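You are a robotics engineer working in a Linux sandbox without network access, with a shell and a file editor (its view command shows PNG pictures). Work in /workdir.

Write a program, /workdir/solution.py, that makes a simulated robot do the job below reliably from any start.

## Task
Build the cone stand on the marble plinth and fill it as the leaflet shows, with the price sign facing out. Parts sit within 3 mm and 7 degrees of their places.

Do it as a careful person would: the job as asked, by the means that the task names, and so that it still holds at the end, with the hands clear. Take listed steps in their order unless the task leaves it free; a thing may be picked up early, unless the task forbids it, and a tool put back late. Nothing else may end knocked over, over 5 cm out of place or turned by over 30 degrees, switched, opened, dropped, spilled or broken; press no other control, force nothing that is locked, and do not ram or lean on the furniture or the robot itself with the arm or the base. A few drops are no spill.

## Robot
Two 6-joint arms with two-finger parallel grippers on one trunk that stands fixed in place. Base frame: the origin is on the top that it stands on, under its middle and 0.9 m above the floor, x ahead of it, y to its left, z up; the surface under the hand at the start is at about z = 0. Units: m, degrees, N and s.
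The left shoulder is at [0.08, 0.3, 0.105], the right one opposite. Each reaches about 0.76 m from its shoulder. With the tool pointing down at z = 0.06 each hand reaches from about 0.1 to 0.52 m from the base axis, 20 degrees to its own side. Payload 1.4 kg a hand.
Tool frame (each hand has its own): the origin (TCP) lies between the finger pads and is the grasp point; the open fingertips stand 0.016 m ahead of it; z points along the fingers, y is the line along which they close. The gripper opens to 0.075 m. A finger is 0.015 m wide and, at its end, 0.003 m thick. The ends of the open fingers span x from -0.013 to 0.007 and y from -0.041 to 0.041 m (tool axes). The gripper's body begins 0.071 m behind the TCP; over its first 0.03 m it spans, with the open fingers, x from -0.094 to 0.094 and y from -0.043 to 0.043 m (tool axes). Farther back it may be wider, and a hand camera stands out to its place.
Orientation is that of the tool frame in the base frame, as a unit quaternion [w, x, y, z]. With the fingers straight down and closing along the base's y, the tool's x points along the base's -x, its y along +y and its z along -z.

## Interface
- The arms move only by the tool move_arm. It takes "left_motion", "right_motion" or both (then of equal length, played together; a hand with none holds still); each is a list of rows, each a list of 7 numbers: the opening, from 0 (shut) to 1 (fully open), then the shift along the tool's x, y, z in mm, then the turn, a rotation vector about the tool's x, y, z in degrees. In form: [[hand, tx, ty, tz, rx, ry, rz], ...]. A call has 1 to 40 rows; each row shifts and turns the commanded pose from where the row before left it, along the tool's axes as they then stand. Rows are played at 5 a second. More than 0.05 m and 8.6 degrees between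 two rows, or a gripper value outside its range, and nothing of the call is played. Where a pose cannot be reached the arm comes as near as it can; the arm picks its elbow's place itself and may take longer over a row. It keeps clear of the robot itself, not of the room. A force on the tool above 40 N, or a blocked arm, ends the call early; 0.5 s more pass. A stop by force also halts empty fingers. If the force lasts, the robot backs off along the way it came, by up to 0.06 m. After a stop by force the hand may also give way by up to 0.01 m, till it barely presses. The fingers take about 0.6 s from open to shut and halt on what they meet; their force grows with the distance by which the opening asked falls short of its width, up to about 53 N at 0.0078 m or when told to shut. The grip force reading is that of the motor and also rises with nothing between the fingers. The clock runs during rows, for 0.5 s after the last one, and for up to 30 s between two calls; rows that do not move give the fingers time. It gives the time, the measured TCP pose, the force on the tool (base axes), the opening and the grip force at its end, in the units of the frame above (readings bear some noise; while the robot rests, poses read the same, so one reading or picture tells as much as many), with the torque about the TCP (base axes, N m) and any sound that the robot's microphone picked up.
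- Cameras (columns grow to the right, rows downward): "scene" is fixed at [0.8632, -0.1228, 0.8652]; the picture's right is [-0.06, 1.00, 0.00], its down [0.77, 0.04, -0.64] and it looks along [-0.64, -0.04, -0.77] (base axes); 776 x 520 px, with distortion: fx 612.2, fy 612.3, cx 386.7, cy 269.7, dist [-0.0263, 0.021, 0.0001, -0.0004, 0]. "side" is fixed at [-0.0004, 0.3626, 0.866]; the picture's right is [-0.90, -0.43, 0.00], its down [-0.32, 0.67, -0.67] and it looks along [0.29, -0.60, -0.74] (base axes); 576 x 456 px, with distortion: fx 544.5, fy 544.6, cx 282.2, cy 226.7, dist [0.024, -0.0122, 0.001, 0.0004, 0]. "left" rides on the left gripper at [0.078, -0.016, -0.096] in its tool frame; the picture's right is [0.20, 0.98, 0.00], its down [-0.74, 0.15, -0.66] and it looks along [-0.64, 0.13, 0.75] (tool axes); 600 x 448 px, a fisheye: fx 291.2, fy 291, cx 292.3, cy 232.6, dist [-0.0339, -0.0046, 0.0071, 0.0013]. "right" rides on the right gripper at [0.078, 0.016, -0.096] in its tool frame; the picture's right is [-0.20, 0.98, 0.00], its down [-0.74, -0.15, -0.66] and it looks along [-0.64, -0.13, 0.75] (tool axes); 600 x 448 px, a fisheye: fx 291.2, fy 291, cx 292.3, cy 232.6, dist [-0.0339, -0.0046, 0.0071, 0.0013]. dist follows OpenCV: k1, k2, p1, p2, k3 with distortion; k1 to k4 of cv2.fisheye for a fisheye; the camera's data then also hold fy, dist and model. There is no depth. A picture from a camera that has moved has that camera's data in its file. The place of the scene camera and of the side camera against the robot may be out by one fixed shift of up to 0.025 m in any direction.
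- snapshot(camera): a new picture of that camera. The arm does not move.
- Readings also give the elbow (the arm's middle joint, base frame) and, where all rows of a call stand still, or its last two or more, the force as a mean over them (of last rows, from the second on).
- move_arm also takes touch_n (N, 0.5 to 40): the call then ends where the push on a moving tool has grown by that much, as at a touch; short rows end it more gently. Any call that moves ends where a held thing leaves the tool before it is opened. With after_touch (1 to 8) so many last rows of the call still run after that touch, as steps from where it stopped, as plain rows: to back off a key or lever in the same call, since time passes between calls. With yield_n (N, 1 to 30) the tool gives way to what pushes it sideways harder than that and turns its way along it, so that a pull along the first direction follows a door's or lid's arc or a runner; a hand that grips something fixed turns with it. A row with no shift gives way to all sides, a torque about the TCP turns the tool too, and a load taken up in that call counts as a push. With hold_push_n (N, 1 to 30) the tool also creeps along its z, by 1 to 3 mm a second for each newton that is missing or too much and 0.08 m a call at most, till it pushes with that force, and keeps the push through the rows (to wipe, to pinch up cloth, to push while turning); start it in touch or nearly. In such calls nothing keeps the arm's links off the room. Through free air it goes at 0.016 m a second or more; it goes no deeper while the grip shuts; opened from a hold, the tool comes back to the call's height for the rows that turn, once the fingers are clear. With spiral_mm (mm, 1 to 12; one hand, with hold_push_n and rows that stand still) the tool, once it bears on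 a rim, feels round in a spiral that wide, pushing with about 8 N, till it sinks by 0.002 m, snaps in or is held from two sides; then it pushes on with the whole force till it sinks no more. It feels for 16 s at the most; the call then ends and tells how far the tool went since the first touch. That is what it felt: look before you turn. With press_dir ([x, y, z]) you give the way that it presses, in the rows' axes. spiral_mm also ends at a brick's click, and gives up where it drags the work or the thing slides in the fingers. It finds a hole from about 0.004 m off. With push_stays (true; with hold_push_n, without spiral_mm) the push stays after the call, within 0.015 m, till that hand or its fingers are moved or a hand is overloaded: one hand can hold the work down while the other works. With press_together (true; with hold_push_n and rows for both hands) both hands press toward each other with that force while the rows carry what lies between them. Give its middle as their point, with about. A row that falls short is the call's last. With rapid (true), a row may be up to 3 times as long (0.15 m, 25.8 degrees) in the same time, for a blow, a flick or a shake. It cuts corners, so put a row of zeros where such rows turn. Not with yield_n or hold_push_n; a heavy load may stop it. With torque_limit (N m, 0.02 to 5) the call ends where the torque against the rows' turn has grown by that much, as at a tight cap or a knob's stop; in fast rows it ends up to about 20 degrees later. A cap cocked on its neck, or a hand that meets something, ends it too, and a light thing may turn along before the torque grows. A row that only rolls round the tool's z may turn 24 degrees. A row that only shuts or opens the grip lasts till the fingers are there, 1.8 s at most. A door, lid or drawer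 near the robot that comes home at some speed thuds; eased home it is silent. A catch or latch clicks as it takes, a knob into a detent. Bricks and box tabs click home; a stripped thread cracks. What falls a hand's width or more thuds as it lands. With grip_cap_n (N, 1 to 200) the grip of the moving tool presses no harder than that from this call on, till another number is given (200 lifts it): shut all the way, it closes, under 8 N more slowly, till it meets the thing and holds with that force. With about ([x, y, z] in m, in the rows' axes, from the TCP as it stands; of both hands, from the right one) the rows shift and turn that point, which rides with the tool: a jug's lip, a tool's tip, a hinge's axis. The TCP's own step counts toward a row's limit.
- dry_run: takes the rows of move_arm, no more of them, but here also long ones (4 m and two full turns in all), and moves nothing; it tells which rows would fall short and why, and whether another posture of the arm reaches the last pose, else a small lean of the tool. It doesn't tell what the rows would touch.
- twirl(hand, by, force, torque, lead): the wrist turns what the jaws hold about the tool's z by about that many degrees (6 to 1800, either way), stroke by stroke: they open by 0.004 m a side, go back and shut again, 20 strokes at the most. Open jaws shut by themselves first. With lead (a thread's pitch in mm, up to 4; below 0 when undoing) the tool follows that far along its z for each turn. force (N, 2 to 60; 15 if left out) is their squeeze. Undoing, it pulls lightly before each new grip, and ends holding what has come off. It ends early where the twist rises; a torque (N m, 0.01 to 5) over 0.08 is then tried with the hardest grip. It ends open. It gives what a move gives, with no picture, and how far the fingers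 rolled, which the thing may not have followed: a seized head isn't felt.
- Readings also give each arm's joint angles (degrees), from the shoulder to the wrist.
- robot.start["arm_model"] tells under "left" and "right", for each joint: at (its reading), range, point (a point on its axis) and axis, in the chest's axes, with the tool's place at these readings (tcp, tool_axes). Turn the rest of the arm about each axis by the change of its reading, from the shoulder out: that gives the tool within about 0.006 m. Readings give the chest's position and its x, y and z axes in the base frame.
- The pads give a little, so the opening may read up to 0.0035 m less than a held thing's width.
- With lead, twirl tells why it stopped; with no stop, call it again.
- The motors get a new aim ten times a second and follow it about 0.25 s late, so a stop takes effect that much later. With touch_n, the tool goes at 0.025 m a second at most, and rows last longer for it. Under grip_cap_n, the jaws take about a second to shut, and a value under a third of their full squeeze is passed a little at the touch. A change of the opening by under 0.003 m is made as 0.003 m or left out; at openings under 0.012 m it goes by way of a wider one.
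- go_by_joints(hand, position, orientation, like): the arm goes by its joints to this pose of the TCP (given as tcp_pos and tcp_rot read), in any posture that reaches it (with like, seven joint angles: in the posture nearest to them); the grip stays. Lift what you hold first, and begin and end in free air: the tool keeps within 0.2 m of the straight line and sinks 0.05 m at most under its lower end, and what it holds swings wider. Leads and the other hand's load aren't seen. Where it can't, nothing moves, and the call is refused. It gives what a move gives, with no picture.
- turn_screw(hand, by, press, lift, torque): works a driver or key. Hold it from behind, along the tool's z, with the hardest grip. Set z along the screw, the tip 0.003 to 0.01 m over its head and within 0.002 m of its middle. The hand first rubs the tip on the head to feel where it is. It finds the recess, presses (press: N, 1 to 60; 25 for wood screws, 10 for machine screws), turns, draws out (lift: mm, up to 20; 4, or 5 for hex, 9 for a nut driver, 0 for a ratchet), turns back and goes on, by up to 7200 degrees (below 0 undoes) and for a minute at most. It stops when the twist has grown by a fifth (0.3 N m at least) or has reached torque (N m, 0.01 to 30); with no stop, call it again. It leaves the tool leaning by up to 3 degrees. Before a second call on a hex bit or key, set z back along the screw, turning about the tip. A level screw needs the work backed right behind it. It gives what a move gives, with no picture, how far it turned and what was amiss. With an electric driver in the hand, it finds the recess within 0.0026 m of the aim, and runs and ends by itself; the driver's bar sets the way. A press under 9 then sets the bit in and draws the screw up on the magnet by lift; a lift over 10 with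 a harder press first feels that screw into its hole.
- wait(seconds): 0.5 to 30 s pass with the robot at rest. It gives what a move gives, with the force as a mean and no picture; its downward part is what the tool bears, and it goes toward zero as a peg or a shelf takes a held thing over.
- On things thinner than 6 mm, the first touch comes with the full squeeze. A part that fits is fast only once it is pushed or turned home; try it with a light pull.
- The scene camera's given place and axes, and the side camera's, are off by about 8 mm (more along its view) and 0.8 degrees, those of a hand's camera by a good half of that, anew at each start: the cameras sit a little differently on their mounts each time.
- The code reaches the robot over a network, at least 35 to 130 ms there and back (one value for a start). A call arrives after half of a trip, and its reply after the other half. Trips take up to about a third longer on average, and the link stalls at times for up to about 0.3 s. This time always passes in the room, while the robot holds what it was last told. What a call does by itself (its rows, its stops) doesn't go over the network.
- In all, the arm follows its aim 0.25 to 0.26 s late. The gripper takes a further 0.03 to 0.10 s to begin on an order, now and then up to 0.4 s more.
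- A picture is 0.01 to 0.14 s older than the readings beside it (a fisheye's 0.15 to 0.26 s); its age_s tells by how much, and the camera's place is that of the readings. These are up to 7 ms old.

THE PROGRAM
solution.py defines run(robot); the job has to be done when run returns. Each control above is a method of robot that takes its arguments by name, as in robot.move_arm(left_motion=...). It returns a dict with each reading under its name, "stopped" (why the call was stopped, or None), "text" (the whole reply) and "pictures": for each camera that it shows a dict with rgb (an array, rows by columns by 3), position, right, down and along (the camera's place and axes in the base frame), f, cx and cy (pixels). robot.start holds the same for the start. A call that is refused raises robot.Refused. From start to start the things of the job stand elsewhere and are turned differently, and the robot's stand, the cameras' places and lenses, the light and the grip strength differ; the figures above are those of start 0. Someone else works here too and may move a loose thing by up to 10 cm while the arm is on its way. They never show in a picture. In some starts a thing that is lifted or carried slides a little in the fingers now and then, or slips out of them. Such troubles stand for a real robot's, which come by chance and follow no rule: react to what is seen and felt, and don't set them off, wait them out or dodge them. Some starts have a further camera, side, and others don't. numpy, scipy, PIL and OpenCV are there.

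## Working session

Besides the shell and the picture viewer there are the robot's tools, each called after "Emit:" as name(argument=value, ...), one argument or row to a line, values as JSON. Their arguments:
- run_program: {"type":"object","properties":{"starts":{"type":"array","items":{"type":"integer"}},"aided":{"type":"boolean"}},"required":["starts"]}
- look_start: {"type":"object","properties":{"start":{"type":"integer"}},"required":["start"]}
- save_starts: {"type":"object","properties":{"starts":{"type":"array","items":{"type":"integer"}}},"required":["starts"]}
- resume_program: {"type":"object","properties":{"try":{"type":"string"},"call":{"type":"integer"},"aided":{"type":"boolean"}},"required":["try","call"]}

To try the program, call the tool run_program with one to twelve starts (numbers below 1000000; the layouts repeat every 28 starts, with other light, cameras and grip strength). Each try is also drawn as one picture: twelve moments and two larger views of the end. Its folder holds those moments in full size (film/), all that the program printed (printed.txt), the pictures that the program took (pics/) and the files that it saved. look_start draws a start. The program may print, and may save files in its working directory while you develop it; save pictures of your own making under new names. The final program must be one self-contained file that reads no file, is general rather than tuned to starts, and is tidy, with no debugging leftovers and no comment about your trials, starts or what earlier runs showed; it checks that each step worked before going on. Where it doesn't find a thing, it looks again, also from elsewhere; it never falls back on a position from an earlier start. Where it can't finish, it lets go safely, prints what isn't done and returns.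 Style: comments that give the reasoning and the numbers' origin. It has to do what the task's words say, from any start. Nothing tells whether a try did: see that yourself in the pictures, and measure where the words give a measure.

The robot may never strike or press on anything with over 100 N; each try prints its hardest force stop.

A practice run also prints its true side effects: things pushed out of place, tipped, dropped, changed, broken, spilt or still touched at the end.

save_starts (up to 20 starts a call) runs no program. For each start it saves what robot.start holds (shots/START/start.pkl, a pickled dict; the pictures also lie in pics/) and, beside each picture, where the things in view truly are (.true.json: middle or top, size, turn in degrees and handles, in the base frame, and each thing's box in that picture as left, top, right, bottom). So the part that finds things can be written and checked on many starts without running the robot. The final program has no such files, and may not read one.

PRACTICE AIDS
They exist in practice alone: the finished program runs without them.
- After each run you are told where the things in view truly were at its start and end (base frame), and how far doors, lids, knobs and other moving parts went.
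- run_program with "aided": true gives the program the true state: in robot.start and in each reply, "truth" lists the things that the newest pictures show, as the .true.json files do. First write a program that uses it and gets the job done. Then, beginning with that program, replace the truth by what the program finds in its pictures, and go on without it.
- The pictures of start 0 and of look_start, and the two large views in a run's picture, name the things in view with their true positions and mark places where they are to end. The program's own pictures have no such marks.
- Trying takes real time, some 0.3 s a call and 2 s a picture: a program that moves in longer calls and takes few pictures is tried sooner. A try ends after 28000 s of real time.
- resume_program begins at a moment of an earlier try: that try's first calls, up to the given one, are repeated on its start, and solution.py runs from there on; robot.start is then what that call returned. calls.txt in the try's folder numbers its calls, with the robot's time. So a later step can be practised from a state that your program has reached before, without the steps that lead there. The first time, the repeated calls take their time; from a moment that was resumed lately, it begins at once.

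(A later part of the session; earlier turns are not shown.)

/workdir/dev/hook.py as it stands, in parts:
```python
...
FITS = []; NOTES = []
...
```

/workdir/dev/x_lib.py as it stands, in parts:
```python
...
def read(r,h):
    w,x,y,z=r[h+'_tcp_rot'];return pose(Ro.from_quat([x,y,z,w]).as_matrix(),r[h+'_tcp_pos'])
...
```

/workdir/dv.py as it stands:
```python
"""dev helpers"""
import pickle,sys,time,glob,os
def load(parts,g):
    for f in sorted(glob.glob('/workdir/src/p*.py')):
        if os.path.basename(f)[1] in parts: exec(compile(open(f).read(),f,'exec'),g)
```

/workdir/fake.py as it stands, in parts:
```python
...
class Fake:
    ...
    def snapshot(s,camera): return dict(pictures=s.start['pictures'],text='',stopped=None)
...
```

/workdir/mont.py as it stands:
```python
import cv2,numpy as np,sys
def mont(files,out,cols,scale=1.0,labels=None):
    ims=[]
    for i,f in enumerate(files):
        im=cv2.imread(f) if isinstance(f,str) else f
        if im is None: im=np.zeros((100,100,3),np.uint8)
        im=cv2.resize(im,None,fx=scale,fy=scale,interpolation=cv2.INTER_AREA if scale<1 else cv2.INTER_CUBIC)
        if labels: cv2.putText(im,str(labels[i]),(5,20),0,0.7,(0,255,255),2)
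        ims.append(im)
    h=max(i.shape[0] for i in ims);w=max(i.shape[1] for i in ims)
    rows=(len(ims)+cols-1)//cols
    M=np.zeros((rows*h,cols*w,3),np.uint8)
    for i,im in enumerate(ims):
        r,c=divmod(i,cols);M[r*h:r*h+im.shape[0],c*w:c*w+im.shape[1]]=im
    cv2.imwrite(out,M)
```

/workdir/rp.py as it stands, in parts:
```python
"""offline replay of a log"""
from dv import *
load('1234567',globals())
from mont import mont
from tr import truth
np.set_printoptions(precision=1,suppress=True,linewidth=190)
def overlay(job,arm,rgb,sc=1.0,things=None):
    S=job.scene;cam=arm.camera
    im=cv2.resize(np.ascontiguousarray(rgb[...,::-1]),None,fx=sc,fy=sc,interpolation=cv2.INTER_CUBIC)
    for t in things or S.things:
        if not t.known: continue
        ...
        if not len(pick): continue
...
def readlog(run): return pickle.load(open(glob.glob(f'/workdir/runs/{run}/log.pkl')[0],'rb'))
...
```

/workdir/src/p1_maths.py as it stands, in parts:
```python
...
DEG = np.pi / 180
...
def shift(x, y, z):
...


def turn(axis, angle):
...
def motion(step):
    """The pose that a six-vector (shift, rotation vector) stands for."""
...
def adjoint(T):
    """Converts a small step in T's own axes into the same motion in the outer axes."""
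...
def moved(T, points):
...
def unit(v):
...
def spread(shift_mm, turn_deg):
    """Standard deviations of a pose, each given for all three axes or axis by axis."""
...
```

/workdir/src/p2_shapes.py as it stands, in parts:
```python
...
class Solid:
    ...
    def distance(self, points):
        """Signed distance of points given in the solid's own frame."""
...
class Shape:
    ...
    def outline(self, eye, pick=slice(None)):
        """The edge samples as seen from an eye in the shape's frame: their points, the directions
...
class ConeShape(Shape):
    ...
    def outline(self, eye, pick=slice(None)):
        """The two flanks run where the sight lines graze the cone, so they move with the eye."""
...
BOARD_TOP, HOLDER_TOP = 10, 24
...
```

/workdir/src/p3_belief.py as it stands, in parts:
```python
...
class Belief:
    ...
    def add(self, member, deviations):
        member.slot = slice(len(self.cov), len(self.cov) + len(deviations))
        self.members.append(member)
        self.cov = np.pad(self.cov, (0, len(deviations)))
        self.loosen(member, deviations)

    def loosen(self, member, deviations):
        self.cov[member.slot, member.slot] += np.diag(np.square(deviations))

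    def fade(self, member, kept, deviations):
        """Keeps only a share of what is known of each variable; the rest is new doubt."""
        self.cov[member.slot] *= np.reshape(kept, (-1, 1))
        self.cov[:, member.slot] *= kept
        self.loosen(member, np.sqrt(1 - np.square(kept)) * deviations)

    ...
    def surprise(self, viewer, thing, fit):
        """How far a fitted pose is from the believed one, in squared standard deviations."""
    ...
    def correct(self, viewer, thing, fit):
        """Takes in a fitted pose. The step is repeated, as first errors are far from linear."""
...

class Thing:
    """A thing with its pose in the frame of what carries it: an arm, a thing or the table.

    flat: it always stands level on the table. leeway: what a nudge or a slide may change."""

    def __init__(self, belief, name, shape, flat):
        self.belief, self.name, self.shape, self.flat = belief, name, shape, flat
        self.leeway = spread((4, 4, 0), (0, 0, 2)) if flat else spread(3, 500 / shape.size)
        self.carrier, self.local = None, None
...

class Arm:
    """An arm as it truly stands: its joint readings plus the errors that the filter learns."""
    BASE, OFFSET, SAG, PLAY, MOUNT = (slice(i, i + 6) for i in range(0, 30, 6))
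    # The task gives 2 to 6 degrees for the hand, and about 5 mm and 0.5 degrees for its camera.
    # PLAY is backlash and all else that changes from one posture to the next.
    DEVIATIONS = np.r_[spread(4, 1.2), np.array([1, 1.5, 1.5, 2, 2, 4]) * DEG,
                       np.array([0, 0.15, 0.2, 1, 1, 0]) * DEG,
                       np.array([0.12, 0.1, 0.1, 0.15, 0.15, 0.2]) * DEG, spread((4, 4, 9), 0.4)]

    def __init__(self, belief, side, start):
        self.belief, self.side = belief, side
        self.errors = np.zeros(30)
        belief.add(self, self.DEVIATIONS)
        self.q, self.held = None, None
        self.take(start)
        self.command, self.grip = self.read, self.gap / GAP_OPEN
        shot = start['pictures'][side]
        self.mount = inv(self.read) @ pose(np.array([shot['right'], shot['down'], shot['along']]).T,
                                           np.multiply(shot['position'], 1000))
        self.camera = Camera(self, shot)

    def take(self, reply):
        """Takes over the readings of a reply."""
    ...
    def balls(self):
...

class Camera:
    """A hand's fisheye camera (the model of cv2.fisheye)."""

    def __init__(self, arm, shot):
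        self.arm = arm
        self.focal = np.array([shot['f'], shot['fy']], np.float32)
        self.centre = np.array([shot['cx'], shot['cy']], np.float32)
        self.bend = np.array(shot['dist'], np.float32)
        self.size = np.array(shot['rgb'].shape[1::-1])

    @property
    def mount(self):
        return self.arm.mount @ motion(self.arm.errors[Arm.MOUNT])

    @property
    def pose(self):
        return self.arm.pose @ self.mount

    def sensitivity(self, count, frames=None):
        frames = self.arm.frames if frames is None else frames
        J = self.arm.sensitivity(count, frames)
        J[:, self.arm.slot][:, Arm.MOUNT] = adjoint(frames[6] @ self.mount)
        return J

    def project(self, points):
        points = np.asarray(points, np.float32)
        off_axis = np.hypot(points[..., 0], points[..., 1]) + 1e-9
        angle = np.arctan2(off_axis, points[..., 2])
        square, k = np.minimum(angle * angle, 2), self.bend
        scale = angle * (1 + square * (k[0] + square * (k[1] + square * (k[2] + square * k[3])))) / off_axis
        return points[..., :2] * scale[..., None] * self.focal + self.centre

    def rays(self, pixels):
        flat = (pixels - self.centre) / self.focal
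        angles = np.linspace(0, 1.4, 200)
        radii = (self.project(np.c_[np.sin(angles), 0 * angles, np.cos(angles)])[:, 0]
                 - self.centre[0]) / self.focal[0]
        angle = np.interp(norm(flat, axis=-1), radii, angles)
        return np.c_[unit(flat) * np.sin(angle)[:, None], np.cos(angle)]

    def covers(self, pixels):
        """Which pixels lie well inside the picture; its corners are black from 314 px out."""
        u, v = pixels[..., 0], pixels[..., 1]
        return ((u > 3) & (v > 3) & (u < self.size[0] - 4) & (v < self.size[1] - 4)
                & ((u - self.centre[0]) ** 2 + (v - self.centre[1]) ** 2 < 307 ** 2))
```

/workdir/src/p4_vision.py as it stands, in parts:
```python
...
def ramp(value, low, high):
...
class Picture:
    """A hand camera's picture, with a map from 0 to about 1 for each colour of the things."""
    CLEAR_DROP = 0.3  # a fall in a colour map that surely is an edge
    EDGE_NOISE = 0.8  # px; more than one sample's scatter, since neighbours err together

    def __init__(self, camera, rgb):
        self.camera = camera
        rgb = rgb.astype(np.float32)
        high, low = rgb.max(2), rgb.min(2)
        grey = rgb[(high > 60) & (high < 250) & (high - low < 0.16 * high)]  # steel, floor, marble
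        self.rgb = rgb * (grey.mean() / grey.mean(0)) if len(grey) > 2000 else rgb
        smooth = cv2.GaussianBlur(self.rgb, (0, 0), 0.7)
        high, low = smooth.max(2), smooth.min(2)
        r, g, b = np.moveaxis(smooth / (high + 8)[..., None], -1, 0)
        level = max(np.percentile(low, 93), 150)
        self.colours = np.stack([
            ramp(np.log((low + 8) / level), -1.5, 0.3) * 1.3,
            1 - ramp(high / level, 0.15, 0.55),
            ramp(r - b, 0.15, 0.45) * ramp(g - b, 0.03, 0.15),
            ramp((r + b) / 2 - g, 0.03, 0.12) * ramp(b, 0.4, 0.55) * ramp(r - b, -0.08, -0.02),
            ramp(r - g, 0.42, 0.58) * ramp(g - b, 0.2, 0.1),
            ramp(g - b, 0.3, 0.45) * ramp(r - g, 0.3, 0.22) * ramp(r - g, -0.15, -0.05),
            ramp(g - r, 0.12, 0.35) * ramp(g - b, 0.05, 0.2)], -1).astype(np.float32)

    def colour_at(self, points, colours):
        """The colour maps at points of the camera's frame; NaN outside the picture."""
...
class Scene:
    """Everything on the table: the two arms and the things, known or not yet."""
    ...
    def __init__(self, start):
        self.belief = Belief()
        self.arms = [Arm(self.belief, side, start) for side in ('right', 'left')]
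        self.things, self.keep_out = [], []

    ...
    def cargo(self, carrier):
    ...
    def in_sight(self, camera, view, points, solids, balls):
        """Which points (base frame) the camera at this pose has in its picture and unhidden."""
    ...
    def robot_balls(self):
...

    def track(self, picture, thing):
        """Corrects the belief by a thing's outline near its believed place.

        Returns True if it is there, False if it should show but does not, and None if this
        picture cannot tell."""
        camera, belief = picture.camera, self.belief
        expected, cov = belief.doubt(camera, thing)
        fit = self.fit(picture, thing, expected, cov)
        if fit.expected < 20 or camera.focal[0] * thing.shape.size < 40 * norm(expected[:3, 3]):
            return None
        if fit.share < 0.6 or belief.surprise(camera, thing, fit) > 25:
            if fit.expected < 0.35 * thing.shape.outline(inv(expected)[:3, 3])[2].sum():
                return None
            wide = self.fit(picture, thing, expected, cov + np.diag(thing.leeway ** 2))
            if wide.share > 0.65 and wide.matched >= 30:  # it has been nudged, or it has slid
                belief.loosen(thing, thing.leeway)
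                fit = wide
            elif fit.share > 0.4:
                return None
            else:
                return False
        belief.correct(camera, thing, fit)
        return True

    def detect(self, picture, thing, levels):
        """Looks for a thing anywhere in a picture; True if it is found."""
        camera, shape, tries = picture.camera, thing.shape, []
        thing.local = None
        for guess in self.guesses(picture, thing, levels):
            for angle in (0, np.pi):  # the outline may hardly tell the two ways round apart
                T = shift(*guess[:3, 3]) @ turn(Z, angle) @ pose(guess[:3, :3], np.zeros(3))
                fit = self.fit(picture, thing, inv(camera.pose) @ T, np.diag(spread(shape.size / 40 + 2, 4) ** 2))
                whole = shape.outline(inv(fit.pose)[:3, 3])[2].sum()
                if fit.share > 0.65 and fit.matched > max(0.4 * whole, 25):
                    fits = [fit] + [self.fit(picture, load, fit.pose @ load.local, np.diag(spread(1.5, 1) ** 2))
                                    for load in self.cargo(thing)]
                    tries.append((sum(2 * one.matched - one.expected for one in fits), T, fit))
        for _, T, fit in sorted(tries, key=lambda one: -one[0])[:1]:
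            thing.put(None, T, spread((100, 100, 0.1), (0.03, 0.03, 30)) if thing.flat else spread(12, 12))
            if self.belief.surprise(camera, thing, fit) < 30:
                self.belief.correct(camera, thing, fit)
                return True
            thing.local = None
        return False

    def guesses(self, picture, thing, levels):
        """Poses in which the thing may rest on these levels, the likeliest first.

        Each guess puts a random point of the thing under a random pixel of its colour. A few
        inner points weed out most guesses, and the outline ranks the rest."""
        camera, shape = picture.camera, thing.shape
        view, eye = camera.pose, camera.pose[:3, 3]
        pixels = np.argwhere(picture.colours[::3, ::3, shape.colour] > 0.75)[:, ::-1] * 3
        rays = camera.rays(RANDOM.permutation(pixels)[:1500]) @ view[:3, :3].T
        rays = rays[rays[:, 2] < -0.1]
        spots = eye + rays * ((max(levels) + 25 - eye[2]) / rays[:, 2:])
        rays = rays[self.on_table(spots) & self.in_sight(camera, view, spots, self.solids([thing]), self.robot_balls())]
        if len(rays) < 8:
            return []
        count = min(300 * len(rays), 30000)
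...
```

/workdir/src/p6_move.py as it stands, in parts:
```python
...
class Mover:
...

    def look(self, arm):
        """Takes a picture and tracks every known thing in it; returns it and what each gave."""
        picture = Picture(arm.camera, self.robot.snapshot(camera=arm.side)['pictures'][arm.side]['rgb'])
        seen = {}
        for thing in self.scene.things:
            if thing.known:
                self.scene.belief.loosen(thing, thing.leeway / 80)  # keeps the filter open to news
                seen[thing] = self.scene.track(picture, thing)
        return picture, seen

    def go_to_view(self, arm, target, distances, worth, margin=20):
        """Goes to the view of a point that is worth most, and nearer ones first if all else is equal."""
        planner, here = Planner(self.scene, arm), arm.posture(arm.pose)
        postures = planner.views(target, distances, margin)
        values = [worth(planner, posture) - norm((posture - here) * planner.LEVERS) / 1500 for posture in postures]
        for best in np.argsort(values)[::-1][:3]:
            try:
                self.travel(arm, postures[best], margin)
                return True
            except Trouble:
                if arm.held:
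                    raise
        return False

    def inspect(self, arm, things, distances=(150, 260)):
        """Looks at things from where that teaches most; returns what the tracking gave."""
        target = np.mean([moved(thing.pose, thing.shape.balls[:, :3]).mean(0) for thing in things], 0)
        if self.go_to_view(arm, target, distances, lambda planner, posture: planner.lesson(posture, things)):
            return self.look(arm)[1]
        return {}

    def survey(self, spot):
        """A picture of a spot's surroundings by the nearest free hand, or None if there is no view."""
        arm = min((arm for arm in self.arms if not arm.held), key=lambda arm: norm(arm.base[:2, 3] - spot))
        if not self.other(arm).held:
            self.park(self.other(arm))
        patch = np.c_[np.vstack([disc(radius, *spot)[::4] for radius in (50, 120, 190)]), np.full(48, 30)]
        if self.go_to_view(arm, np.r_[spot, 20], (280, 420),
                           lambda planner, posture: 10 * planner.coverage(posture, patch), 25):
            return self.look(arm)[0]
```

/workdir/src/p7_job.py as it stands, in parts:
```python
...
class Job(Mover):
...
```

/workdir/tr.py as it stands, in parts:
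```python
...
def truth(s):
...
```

View /workdir/v/m.png

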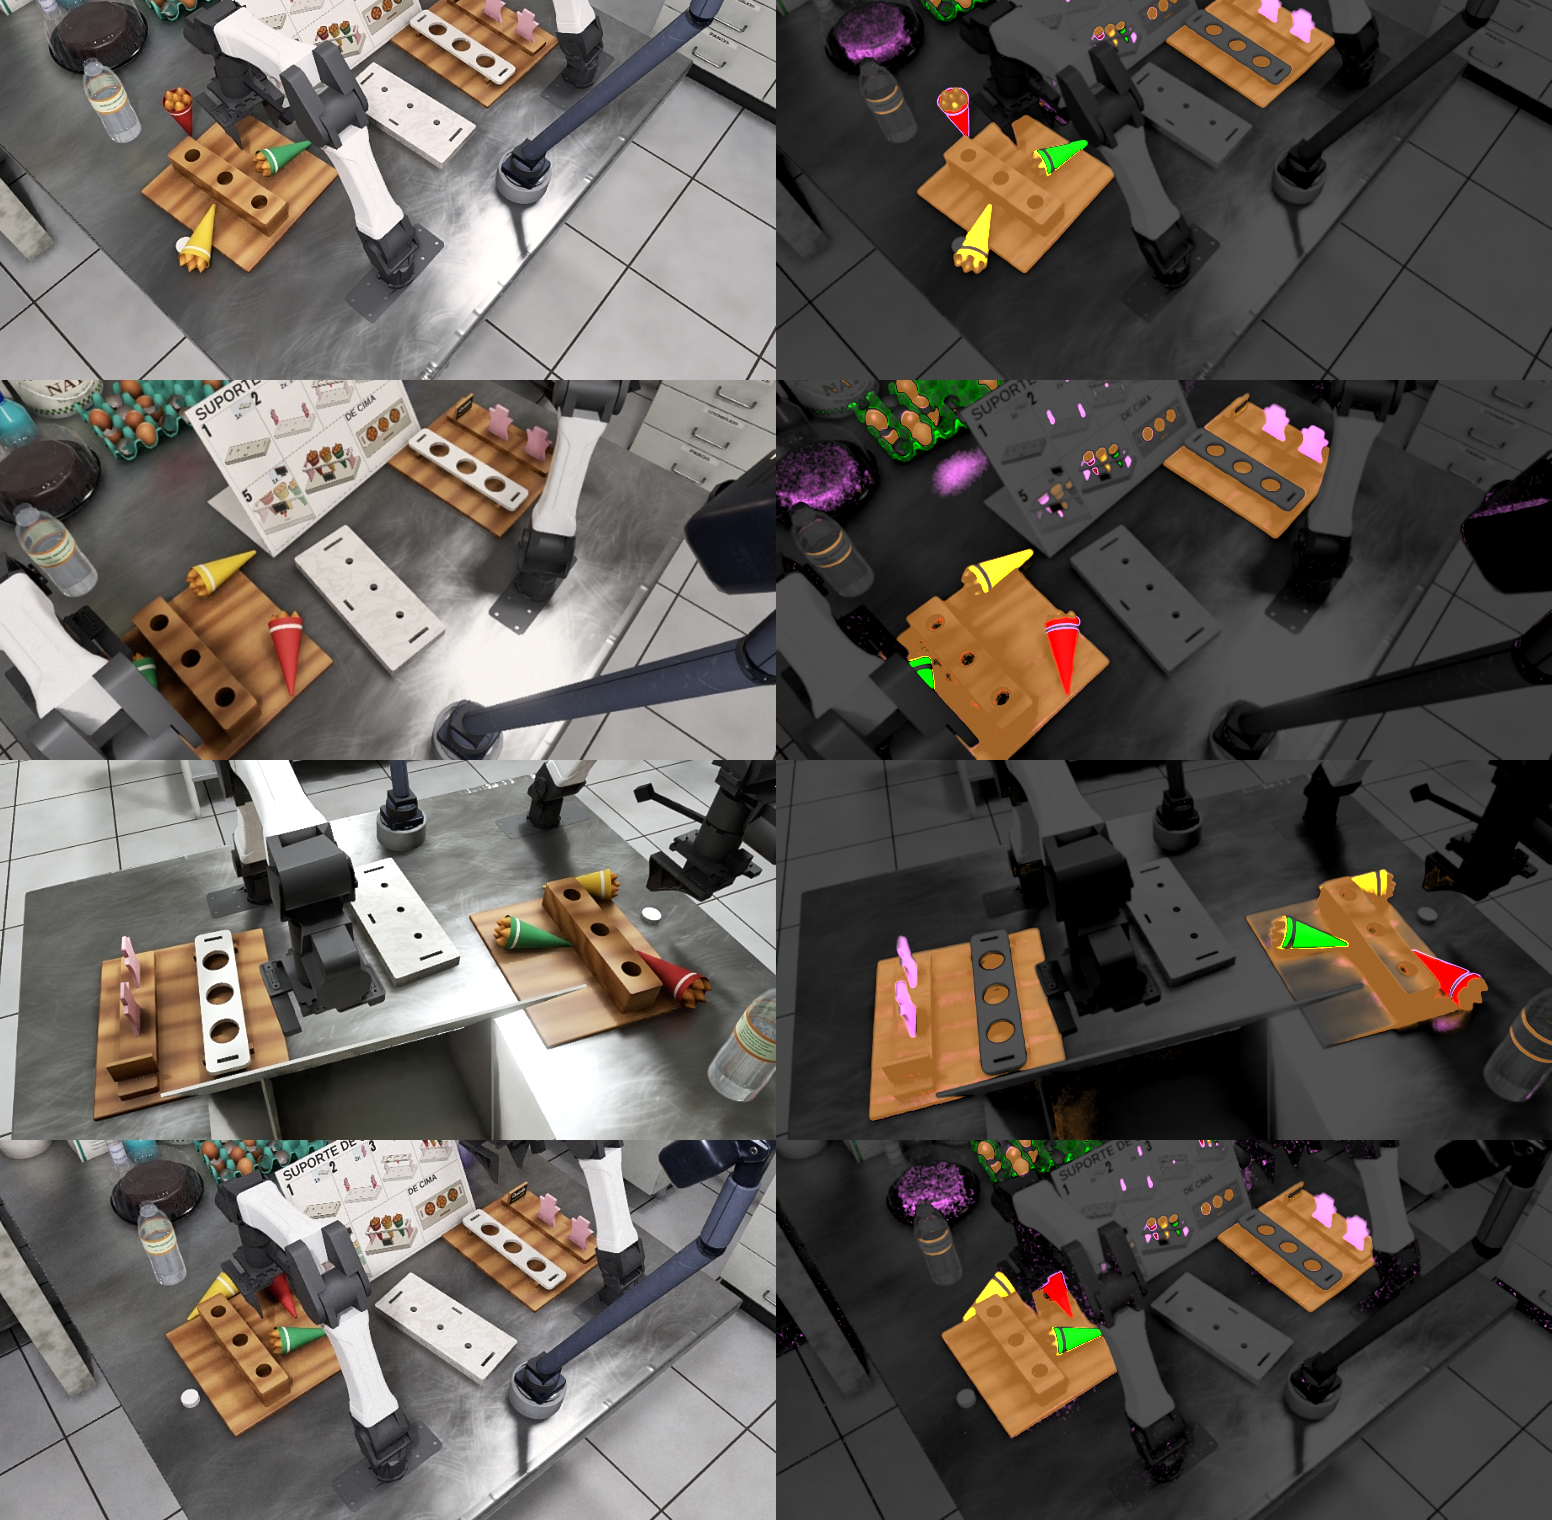

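```bash
cd /workdir; python - <<'EOF'
p='src/p3_belief.py';s=open(p).read()
a=s.index("class Camera:")
s=s[:a]+'''class Camera:
    """A lens in the model of cv2.fisheye: the radius in the picture is a polynomial of the angle."""

    def __init__(self, name, shot):
        self.name = name
        self.given = pose(np.array([shot['right'], shot['down'], shot['along']]).T, np.multiply(shot['position'], 1000))
        self.focal = np.array([shot['f'], shot['fy']], np.float32)
        self.centre = np.array([shot['cx'], shot['cy']], np.float32)
        self.size = np.array(shot['rgb'].shape[1::-1])
        self.bend, self.rim = np.array(shot['dist'], np.float32), 307  # a fisheye is black from 314 px out
        if shot['model'] != 'fisheye':  # over its narrow field, an ordinary lens fits the same model
            angles = np.linspace(0.01, 0.8, 50)
            flat, (k1, k2) = np.tan(angles), shot['dist'][:2]
            stretch = flat * (1 + k1 * flat ** 2 + k2 * flat ** 4) / angles - 1
            self.bend = np.linalg.lstsq(angles[:, None] ** [2, 4, 6, 8], stretch)[0].astype(np.float32)
            self.rim = np.inf

    def project(self, points):
        points = np.asarray(points, np.float32)
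        off_axis = np.hypot(points[..., 0], points[..., 1]) + 1e-9
        angle = np.arctan2(off_axis, points[..., 2])
        square, k = np.minimum(angle * angle, 2), self.bend
        scale = angle * (1 + square * (k[0] + square * (k[1] + square * (k[2] + square * k[3])))) / off_axis
        return points[..., :2] * scale[..., None] * self.focal + self.centre

    def rays(self, pixels):
        flat = (pixels - self.centre) / self.focal
        angles = np.linspace(0, 1.4, 200)
        radii = (self.project(np.c_[np.sin(angles), 0 * angles, np.cos(angles)])[:, 0]
                 - self.centre[0]) / self.focal[0]
        angle = np.interp(norm(flat, axis=-1), radii, angles)
        return np.c_[unit(flat) * np.sin(angle)[:, None], np.cos(angle)]

    def covers(self, pixels):
        """Which pixels lie well inside the picture."""
        u, v = pixels[..., 0], pixels[..., 1]
        return ((u > 3) & (v > 3) & (u < self.size[0] - 4) & (v < self.size[1] - 4)
                & ((u - self.centre[0]) ** 2 + (v - self.centre[1]) ** 2 < self.rim ** 2))


class FixedCamera(Camera, Body):
    """The camera that overlooks the table; the task gives its place to about 2 cm and 0.8 degrees."""

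    def __init__(self, belief, name, shot):
        Camera.__init__(self, name, shot)
        Body.__init__(self, belief)
        self.put(None, self.given, spread(15, 0.7))


class HandCamera(Camera):

    def __init__(self, arm, shot):
        super().__init__(arm.side, shot)
        self.arm, self.given_mount = arm, inv(arm.read) @ self.given

    @property
    def mount(self):
        return self.given_mount @ motion(self.arm.errors[Arm.MOUNT])

    @property
    def pose(self):
        return self.arm.pose @ self.mount

    def sensitivity(self, count, frames=None):
        frames = self.arm.frames if frames is None else frames
        J = self.arm.sensitivity(count, frames)
        J[:, self.arm.slot][:, Arm.MOUNT] = adjoint(frames[6] @ self.mount)
        return J
'''
a=s.index("class Thing:");b=s.index("class Arm:")
s=s[:a]+'''class Body:
    """A member of the filter with a pose in the frame of what carries it: an arm, a thing or the table."""

    def __init__(self, belief):
        self.belief, self.carrier, self.local = belief, None, None
        belief.add(self, np.zeros(6))

    @property
    def known(self):
        return self.local is not None and (not isinstance(self.carrier, Body) or self.carrier.known)

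    @property
    def pose(self):
        return self.carrier.pose @ self.local if self.carrier else self.local

    def scatter(self, deviations):
        """The covariance of the pose, for deviations along and about the carrier's axes."""
        A = np.kron(np.eye(2), self.local[:3, :3].T) * deviations
        return A @ A.T

    def loosen(self, deviations):
        self.belief.cov[self.slot, self.slot] += self.scatter(deviations)

    def put(self, carrier, local, deviations):
        self.carrier, self.local = carrier, local
        self.belief.fade(self, np.zeros(6), np.zeros(6))
        self.loosen(deviations)

    def nudge(self, step):
        if self.local is not None:
            self.local = self.local @ motion(step)

    def sensitivity(self, count):
        J = self.carrier.sensitivity(count) if self.carrier else np.zeros((6, count))
        J[:, self.slot] += adjoint(self.pose)
        return J


class Thing(Body):
    """flat: it always stands level on the table. leeway: what a nudge or a slide may change.
    misses: in how many pictures it has failed to show since it was last seen."""

    def __init__(self, belief, name, shape, flat):
        super().__init__(belief)
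        self.name, self.shape, self.flat, self.misses = name, shape, flat, 0
        self.leeway = spread((4, 4, 0), (0, 0, 2)) if flat else spread(3, 500 / shape.size)


'''+s[b:]
s=s.replace('''        self.cov = np.pad(self.cov, (0, len(deviations)))
        self.loosen(member, deviations)

    def loosen(self, member, deviations):
        self.cov[member.slot, member.slot] += np.diag(np.square(deviations))
''','''        self.cov = np.pad(self.cov, (0, len(deviations)))
        self.cov[member.slot, member.slot] = np.diag(np.square(deviations))
''')
s=s.replace("        self.loosen(member, np.sqrt(1 - np.square(kept)) * deviations)","        self.cov[member.slot, member.slot] += np.diag((1 - np.square(kept)) * np.square(deviations))")
s=s.replace('''        shot = start['pictures'][side]
        self.mount = inv(self.read) @ pose(np.array([shot['right'], shot['down'], shot['along']]).T,
                                           np.multiply(shot['position'], 1000))
        self.camera = Camera(self, shot)
''','''        self.camera = HandCamera(self, start['pictures'][side])
''')
open(p,'w').write(s)

p='src/p4_vision.py';s=open(p).read()
s=s.replace("ramp(b, 0.4, 0.55) * ramp(r - b, -0.08, -0.02),","ramp(b, 0.4, 0.55) * ramp(r - b, -0.08, -0.02)\n            * ramp(high / level, 0.15, 0.3),")
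s=s.replace('''"""A hand camera's picture,''','''"""A picture,''')
s=s.replace("        self.things, self.keep_out = [], []","        self.overview = FixedCamera(self.belief, 'scene', start['pictures']['scene'])\n        self.things, self.keep_out = [], []")
s=s.replace("cov + np.diag(thing.leeway ** 2))","cov + thing.scatter(thing.leeway))").replace("belief.loosen(thing, thing.leeway)","thing.loosen(thing.leeway)")
a=s.index("    def detect(");b=s.index("    def guesses(")
s=s[:a]+'''    def detect(self, picture, thing, levels):
        """Looks for a thing anywhere in a picture, and puts it there if it is found."""
        camera, shape, tries = picture.camera, thing.shape, []
        for guess in self.guesses(picture, thing, levels):
            for angle in (0, np.pi):  # the outline may hardly tell the two ways round apart
                T = shift(*guess[:3, 3]) @ turn(Z, angle) @ pose(guess[:3, :3], np.zeros(3))
                fit = self.fit(picture, thing, inv(camera.pose) @ T, np.diag(spread(shape.size / 40 + 2, 4) ** 2))
                whole = shape.outline(inv(fit.pose)[:3, 3])[2].sum()
                if fit.share > 0.6 and fit.matched > max(0.4 * whole, 25) and self.is_filled(picture, thing, fit):
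                    fits = [fit] + [self.fit(picture, load, fit.pose @ load.local, np.diag(spread(1.5, 1) ** 2))
                                    for load in self.cargo(thing)]
                    if sum(one.matched - 0.62 * one.expected for one in fits) > 0:
                        tries.append((sum(2 * one.matched - one.expected for one in fits), T, fit))
        if not tries:
            return False
        _, T, fit = max(tries, key=lambda one: one[0])
        before = thing.carrier, thing.local, self.belief.cov.copy()
        thing.put(None, T, spread((100, 100, 0.1), (0.03, 0.03, 30)) if thing.flat else spread((50, 50, 6), (8, 8, 30)))
        if self.belief.surprise(camera, thing, fit) > 30:
            thing.carrier, thing.local, self.belief.cov = before
            return False
        self.belief.correct(camera, thing, fit)
        return True

    def is_filled(self, picture, thing, fit):
        """Whether a fitted outline has the thing's colour all over, and takes no other thing's place."""
        camera, solids = picture.camera, self.solids([thing, *self.cargo(thing)], sure=True)
        points = moved(camera.pose @ fit.pose, thing.shape.balls[:, :3])
        if any((solid.distance(moved(inv(frame), points)) < 0).mean() > 0.25 for solid, frame in solids if not solid.is_floor):
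            return False
        points = points[self.in_sight(camera, camera.pose, points, solids, self.robot_balls())]
        colours = picture.colour_at(moved(inv(camera.pose), points), thing.shape.colour)
        return len(points) > 0 and (colours > 0.5).mean() > 0.5

'''+s[b:]
s=s.replace('''    def is_filled(self, picture, thing, fit):
        """Whether a fitted outline has the thing's colour all over, and takes no other thing's place."""
        camera, solids = picture.camera, self.solids([thing, *self.cargo(thing)], sure=True)
        points = moved(camera.pose @ fit.pose, thing.shape.balls[:, :3])
        if any((solid.distance(moved(inv(frame), points)) < 0).mean() > 0.25 for solid, frame in solids if not solid.is_floor):
            return False
        points = points[self.in_sight(camera, camera.pose, points, solids, self.robot_balls())]
''','''    def is_filled(self, picture, thing, fit):
        """Whether a fitted outline has the thing's colour all over, and is not that of its like."""
        camera = picture.camera
        points = moved(camera.pose @ fit.pose, thing.shape.balls[:, :3])
        for other in self.things:
            if other is not thing and other.known and not other.misses and other.shape.colour == thing.shape.colour:
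                if norm(other.pose[:3, 3] - (camera.pose @ fit.pose)[:3, 3]) < 0.25 * min(thing.shape.size, other.shape.size):
                    return False
        points = points[self.in_sight(camera, camera.pose, points, self.solids([thing]), self.robot_balls())]
''')
open(p,'w').write(s)

p='src/p6_move.py';s=open(p).read()
a=s.index("    def look(");b=s.index("    def go_to_view(")
s=s[:a]+'''    def look(self, camera):
        """Takes a picture and studies it; returns for each thing whether it showed."""
        return self.scene.study(Picture(camera, self.robot.snapshot(camera=camera.name)['pictures'][camera.name]['rgb']))

'''+s[b:]
s=s.replace("return self.look(arm)[1]","return self.look(arm.camera)").replace("return self.look(arm)[0]","self.look(arm.camera)")
open(p,'w').write(s)
p='src/p4_vision.py';s=open(p).read()
s=s.replace("    def track(self, picture, thing):",'''    def study(self, picture):
        """Tracks the known things in a picture, and searches it for the others and for the missed."""
        seen = {}
        for thing in self.things:
            if thing.known:
                thing.loosen(thing.leeway / 80)  # keeps the filter open to news
                seen[thing] = self.track(picture, thing)
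                thing.misses = 0 if seen[thing] else thing.misses + (seen[thing] is False)
        for thing in self.things:
            astray = thing.local is None or (thing.known and thing.misses and not isinstance(thing.carrier, Arm))
            if astray and self.detect(picture, thing, [0] if thing.flat else [0, BOARD_TOP]):
                seen[thing], thing.misses = True, 0
        return seen

    def track(self, picture, thing):''')
open(p,'w').write(s)
EOF
cat > t5.py <<'EOF'
from rp import *
import sys
_sg=standard_grasps
def standard_grasps(*a): pass
NAMES={'plinth':'marble plinth','parts board':'wooden parts board','cone board':'wooden cone board','leaflet':'leaflet','red cone':'red snack cone','yellow cone':'yellow snack cone','green cone':'green snack cone','bottle cap':'water bottle cap'}
class R: pass
def errs(job,T):
    txt=''
    for t in job.scene.things:
        if t.name in NAMES:
            tt=T.get(NAMES[t.name])
            if not t.known: txt+=' %-14s'%(t.name[:3]+' --');continue
            if not tt: txt+=' %-14s'%(t.name[:3]+' ??');continue
            d=norm(t.pose[:2,3]-np.array(tt['centre'][:2])*1000)
            if 'cone' in t.name and 'board' not in t.name:
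                ax=(turn(Z,(tt['yaw']+270)*DEG)@turn(Y,tt['tilt']*DEG))[:3,2];a=np.degrees(np.arccos(np.clip(ax@t.pose[:3,2],-1,1)))
            else: a=(np.degrees(np.arctan2(t.pose[1,0],t.pose[0,0]))-tt['yaw']+180)%360-180 if 'cap' not in t.name else 0
            txt+=' %-14s'%('%s %.0f/%.0f%s'%(t.name[:3],d,a,'!!' if d>35 or abs(a)>12 else ''))
    return txt
if __name__=='__main__':
  for s in map(int,sys.argv[1:]):
    r=R();r.start=pickle.load(open(f'shots/{s}/start.pkl','rb'));job=Job(r);S=job.scene;t0=time.time()
    rgb=r.start['pictures']['scene']['rgb'];S.study(Picture(S.overview,rgb))
    print('%2d'%s,errs(job,truth(s)),'%.0fs'%(time.time()-t0),flush=True)
    cv2.imwrite(f'v/sc{s}.png',overlay(job,type('A',(),dict(camera=S.overview)),rgb))
EOF
export OMP_NUM_THREADS=1 OPENBLAS_NUM_THREADS=1; (python t5.py $(seq 0 19) > /tmp/a.txt 2>&1 &  python t5.py $(seq 20 39) > /tmp/b.txt 2>&1; wait); cat /tmp/a.txt /tmp/b.txt
```

```text
 0  pli 4/-0       par 3/-0       con 5/1        lea --         red 15/124!!   yel 14/4       gre 9/159!!    bot --         7s
 1  pli 21/1       par --         con 26/1       lea --         red --         yel 32/4       gre --         bot --         6s
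 2  pli 19/-0      par 23/-1      con 18/-1      lea --         red --         yel 22/4       gre 21/42!!    bot --         5s
 3  pli 21/0       par 21/-0      con 20/-0      lea --         red 22/1       yel --         gre --         bot --         5s
 4  pli --         par 30/-1      con --         lea --         red 25/11      yel 24/2       gre 18/12!!    bot --         6s
 5  pli --         par 28/-0      con 26/-1      lea --         red 31/2       yel 39/3!!     gre 21/2       bot 37/0!!     6s
 6  pli 13/1       par 15/0       con --         lea --         red --         yel 45/28!!    gre --         bot 27/0       6s
 7  pli 17/1       par 22/1       con 18/1       lea --         red 19/24!!    yel --         gre 21/2       bot 17/0       7s
 8  pli --         par 40/0!!     con 21/0       lea --         red 28/9       yel --         gre 27/167!!   bot 19/0       6s
 9  pli 18/0       par 21/-1      con 15/0       lea --         red 16/156!!   yel 20/8       gre --         bot --         6s
10  pli --         par --         con 58/0!!     lea --         red 49/4!!     yel 75/53!!    gre 71/36!!    bot --         6s
11  pli 13/-0      par --         con --         lea --         red 16/1       yel 8/89!!     gre --         bot 16/0       6s
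12  pli 18/0       par 18/0       con --         lea --         red 10/4       yel --         gre --         bot --         6s
13  pli 16/-0      par 19/1       con 16/-0      lea --         red 14/3       yel --         gre 10/2       bot --         7s
14  pli 8/1        par --         con 11/1       lea --         red 14/3       yel 40/103!!   gre 8/4        bot --         6s
15  pli 12/0       par 10/0       con 12/1       lea --         red --         yel 16/19!!    gre 10/3       bot 19/0       6s
16  pli 13/0       par --         con 11/0       lea --         red --         yel 13/31!!    gre 22/15!!    bot 8/0        5s
17  pli --         par 28/-1      con 33/-1      lea --         red 33/32!!    yel 44/156!!   gre 31/2       bot --         6s
18  pli 12/-0      par 14/0       con 10/-0      lea --         red 9/6        yel 18/2       gre 7/2        bot --         6s
19  pli 18/1       par 22/1       con --         lea --         red 23/22!!    yel --         gre 10/25!!    bot --         6s
20  pli --         par --         con 19/-1      lea --         red --         yel 14/152!!   gre 19/36!!    bot --         7s
21  pli 18/-1      par 21/-1      con --         lea --         red 17/4       yel --         gre 15/1       bot --         7s
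22  pli 30/-0      par 29/-1      con 34/-0      lea --         red --         yel --         gre 36/20!!    bot 35/0!!     5s
23  pli 21/-1      par 24/-0      con 23/-0      lea --         red --         yel 15/158!!   gre 25/2       bot 22/0       5s
24  pli 6/-1       par 3/-0       con 9/-1       lea --         red --         yel 10/4       gre --         bot --         6s
25  pli 20/0       par 26/0       con 19/0       lea --         red --         yel 19/2       gre 18/4       bot --         6s
26  pli 19/1       par --         con 18/1       lea --         red 17/8       yel --         gre --         bot --         4s
27  pli 8/1        par 8/1        con 10/1       lea --         red 14/4       yel 21/135!!   gre --         bot --         6s
28  pli 12/0       par 15/-0      con 9/1        lea --         red --         yel 3/3        gre 9/160!!    bot --         8s
29  pli 19/-1      par 20/-0      con 27/-0      lea --         red 26/1       yel 37/3!!     gre 24/2       bot --         6s
30  pli 5/0        par --         con 6/0        lea --         red 33/65!!    yel 30/121!!   gre 9/38!!     bot --         7s
31  pli --         par --         con 15/0       lea --         red 17/1       yel --         gre --         bot 27/0       6s
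32  pli 32/-0      par 32/-1      con 36/-0!!    lea --         red 39/11!!    yel 34/2       gre 36/12!!    bot --         7s
33  pli --         par 8/0        con 9/-0       lea --         red 13/2       yel 12/1       gre 12/1       bot --         7s
34  pli 28/-1      par --         con 27/-1      lea --         red 30/2       yel 23/170!!   gre 28/2       bot --         6s
35  pli 16/1       par --         con 13/1       lea --         red 13/27!!    yel 13/4       gre 29/2       bot --         6s
36  pli --         par 16/1       con 6/1        lea --         red 12/9       yel 7/1        gre 11/168!!   bot --         6s
37  pli 10/-0      par --         con 8/0        lea --         red 14/155!!   yel 4/6        gre --         bot 10/0       6s
38  pli 11/0       par 13/-0      con --         lea --         red 101/74!!   yel 46/115!!   gre --         bot --         6s
39  pli 17/0       par --         con --         lea --         red 22/2       yel 40/90!!    gre --         bot 16/0       6s
```

```bash
cd /workdir; python - <<'EOF'
from mont import mont
import cv2
mont([cv2.imread(f'v/sc{s}.png')[120:] for s in (0,9,28,34,12,36)],'v/m.png',2,1.1,labels=(0,9,28,34,12,36))
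EOF
```

```text
(no output)
```

View /workdir/v/m.png

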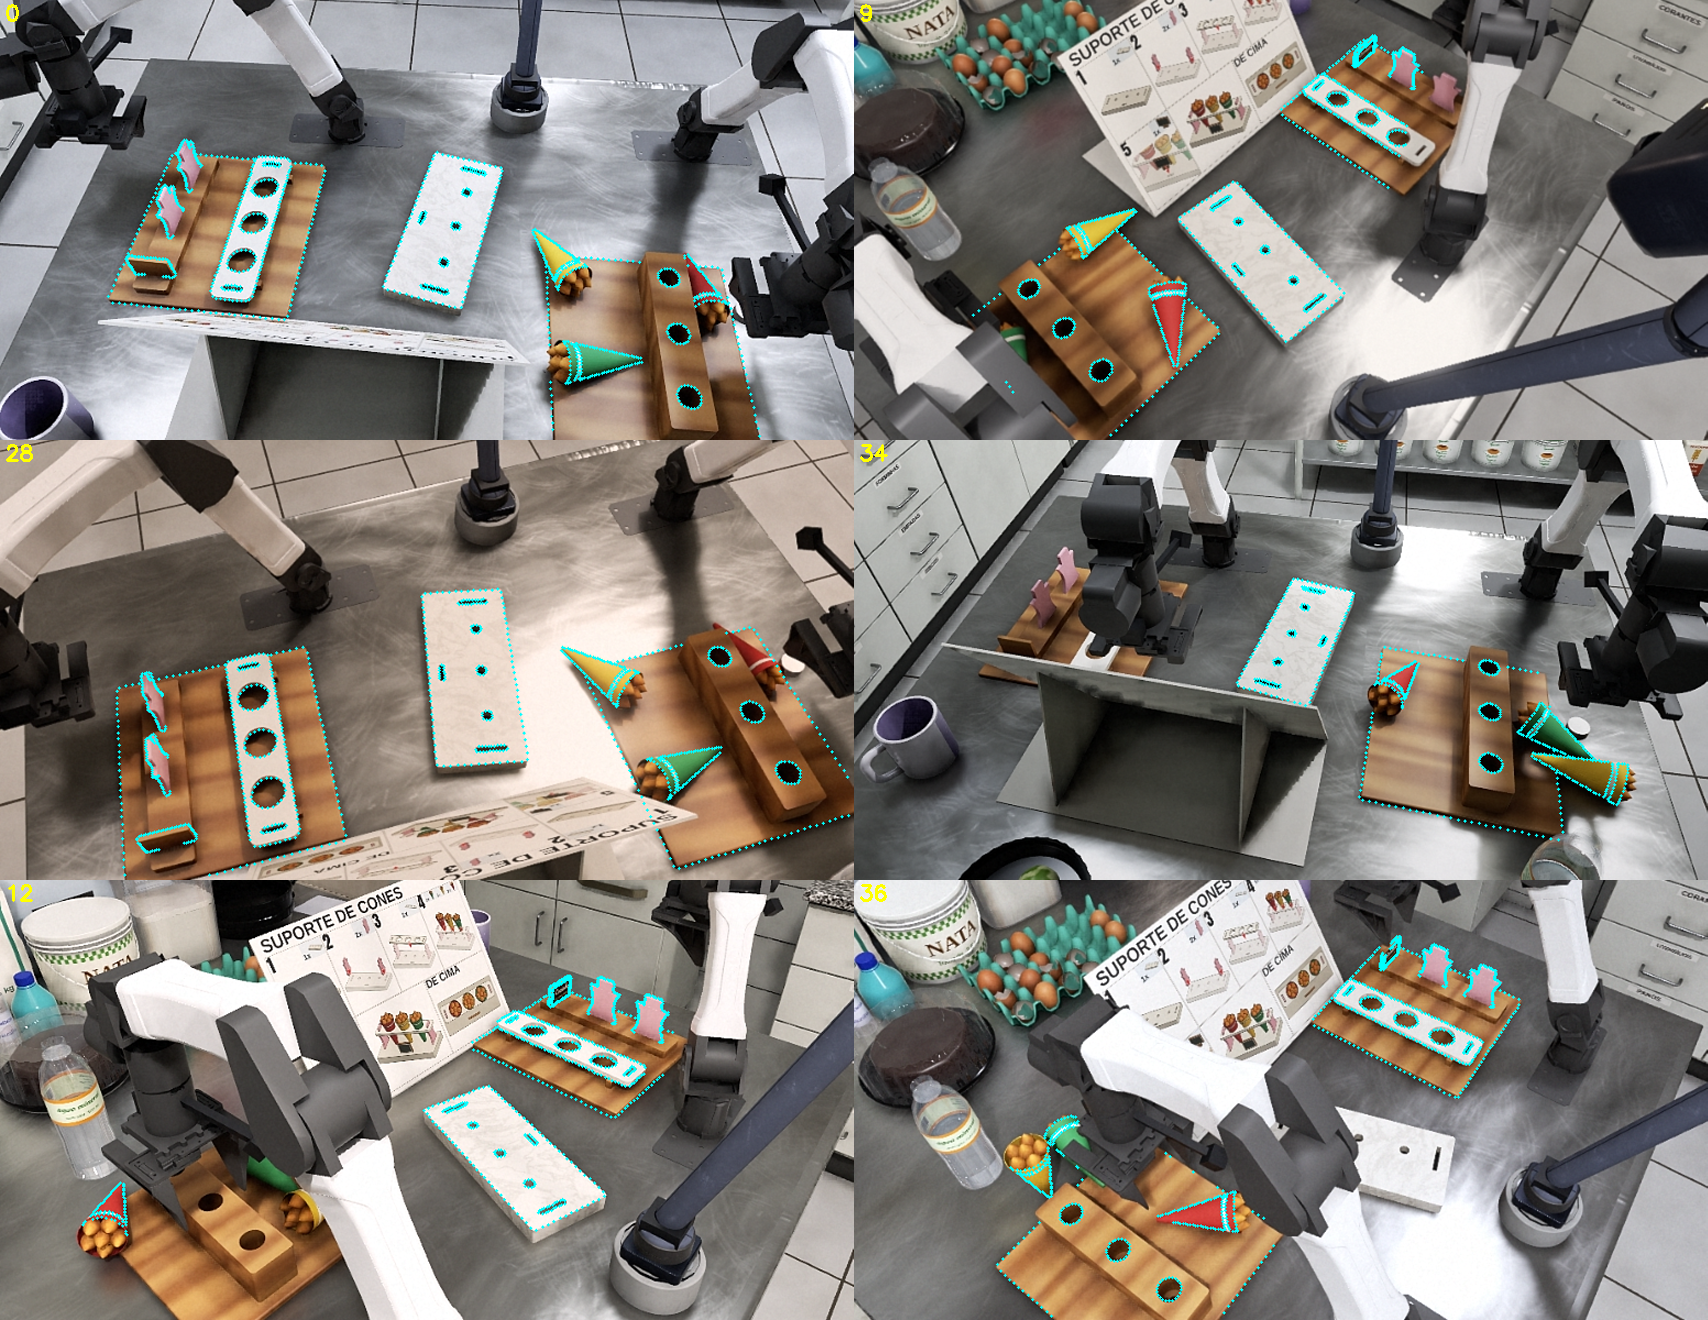

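```bash
cd /workdir; sed -i 's/ax=(turn.*$/a=np.degrees(np.arccos(t.pose[2,2]))-tt["tilt"]/' t5.py; cat > t6.py <<'EOF'
from t5 import *
import rp
rp.standard_grasps=lambda *a:None
def short(t): return ''.join(w[:2] for w in t.name.split())
NOTES=[];FITS=[]
_fit,_track,_detect=Scene.fit,Scene.track,Scene.detect
def fit_(s,p,t,*a):
    f=_fit(s,p,t,*a);f.thing=t;FITS.append(f);return f
def track_(s,p,t):
    FITS.clear();r=_track(s,p,t)
    if FITS and FITS[0].expected>=20: NOTES.append(short(t)+{True:'+',False:'-',None:'?'}[r]+'>'.join('%d/%d'%(f.matched,f.expected) for f in FITS))
    if r: KEEP.append((t,p,FITS[-1]))
    return r
def detect_(s,p,t,*a):
    FITS.clear();r=_detect(s,p,t,*a)
    if r: NOTES.append('DET[%s %s]'%(short(t),t.pose[:3,3]))
    return r
KEEP=[]
Scene.fit,Scene.track,Scene.detect=fit_,track_,detect_
def truth_of(e,T):
    for t in e.get('truth') or []: T[t['name']]=t
def replay(run,verbose=True,upto=10**9,each=None):
    d=readlog(run);r=R();r.start=d['start'];job=Job(r);S=job.scene;T={};truth_of(r.start,T)
    cams={a.side:a.camera for a in S.arms};cams['scene']=S.overview
    S.study(Picture(S.overview,r.start['pictures']['scene']['rgb']))
    for e in d['log']:
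        if e['n']>upto: break
        truth_of(e['r'],T)
        if e['call']=='snapshot':
            c=e['kw']['camera'];NOTES.clear();rgb=e['r']['pictures'][c]['rgb'];S.study(Picture(cams[c],rgb))
            if verbose: print('#%d'%e['n'],c[0],*NOTES)
            if each: each(job,e,cams[c],rgb)
        elif 'left_tcp_pos' in e['r']:
            for a in S.arms: a.take(e['r'])
    return job,T
if __name__=='__main__':
    for run in sys.argv[1:]:
        job,T=replay(run);print(run,errs(job,T))
EOF
sed -i 's/^_sg=standard_grasps//; s/^def standard_grasps(\*a): pass/import rp; rp.standard_grasps=lambda *a:None/' t5.py
export OMP_NUM_THREADS=1 OPENBLAS_NUM_THREADS=1; (python t6.py 008_start0 008_start21 > /tmp/a.txt 2>&1 &  python t6.py 008_start5 008_start27 > /tmp/b.txt 2>&1; wait); cat /tmp/a.txt /tmp/b.txt | grep -E "DET|008|Err|File|-[0-9]+/" | cut -c1-230
```

```text
#13 l cobo+143/153 reco+100/102 yeco+92/99 grco+54/62 DET[boca [380.2 315.1  -0. ]]
#16 r pl+154/170 pabo+54/62 cobo+35/47 sh+56/64 seup+33/37 yeco+39/42 grco+61/77 DET[le [ 542.  -234.9   -0. ]]
#82 l pabo+15/22 cobo+122/133 reco+82/90 yeco+70/84 grco+53/68 boca-15/40>14/40
008_start0  pli 6/1        par 3/1        con 14/2       lea 11/1       red 18/1       yel 12/1       gre 15/0       bot 17/0      
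#6 r pl+154/170 pabo+57/74 sh+129/193 fiup+74/83 seup+82/89 prsi+63/86 reco-22/59>19/61 grco-8/66>9/65 DET[le [555.5  78.1  -0. ]]
#11 l pl+170/170 pabo+86/92 le+41/63 sh+176/190>175/189 fiup+86/88 seup+87/88 prsi?99/138 reco+82/90 grco-34/99>34/99 DET[yeco [306.7 385.5  30.6]]
#15 r pl+147/170 pabo+86/91 le+82/112 sh+98/116 fiup+49/59 seup+50/55 prsi?63/138>57/126 reco-19/48>23/48 yeco?23/42>17/26 grco-10/61>15/68
#19 l pl+107/107 le+32/33 reco+81/90 yeco+98/102 grco+76/96 DET[cobo [405.7 454.6  -0. ]] DET[boca [384.1 611.4  -0. ]]
008_start21  pli 1/0        par 3/0        con 3/0        lea 5/1        red 1/0        yel 2/1        gre 2/-0       bot 4/0       
#23 r pl+130/153 pabo+44/51 sh+99/104 DET[le [ 546.1 -235.5   -0. ]]
#96 l pl+107/117 cobo+93/100 le-5/27>7/27 reco+44/51 yeco+20/52>38/47 grco+85/90
008_start5  pli 7/1        par 11/1       con 7/1        lea 9/0        red 4/-2       yel 6/-0       gre 6/0        bot 7/0       
#6 r pl+130/150 cobo+101/136 reco-0/60>0/60 yeco?46/90>47/84 DET[grco [269.  153.3  68.7]]
#12 l cobo+111/129 reco+46/48 yeco+29/33 grco+51/58 DET[boca [383.9 314.1   0. ]]
#23 r pl+162/165 pabo+50/51 cobo-28/73>28/73 sh+137/152 yeco+30/54>39/55 DET[le [ 548.6 -220.     0. ]]
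#95 r pl+79/79 pabo+81/90 le?15/29 sh+180/196 fiup+81/91 seup+81/91 prsi-12/68>31/69
#107 r pl+138/160 pabo+77/86 le+22/33 sh+175/185 seup+43/49 prsi-31/83>30/69
#111 l pl+96/97 pabo+38/44 cobo+104/109 le+48/78 sh+81/101 reco+83/94 yeco+75/88 grco+47/72 DET[prsi [ 417.4 -342.6   15.1]]
#127 r pl+157/167 cobo+50/66 le-22/81>36/82 yeco?33/78>45/70 grco+78/88
#138 r pl+62/76 pabo+50/54 cobo+23/24 le?19/32 sh+103/140 fiup+69/81 seup+61/83 yeco-34/87>48/87
#147 r pl+99/122 pabo+55/59 cobo+27/32 le-28/88>40/91 sh+115/142 fiup+64/81 seup+58/82 yeco-26/87>47/84
#160 l pl+128/145 pabo+26/32 cobo+53/78 le-16/73>40/73 sh+79/103 fiup+25/27 grco+74/81
#203 r pabo+31/31 cobo+21/23 le?41/85>42/85 sh+94/151 fiup+42/69 seup+54/81 yeco-16/82>34/77
#207 r pabo+42/43 le+23/30 sh+33/35 fiup-14/40>18/31
008_start27  pli 2/1        par 2/0        con 4/0        lea 2/-0       red 6/0        yel 5/1        gre 3/0        bot 4/0       
```

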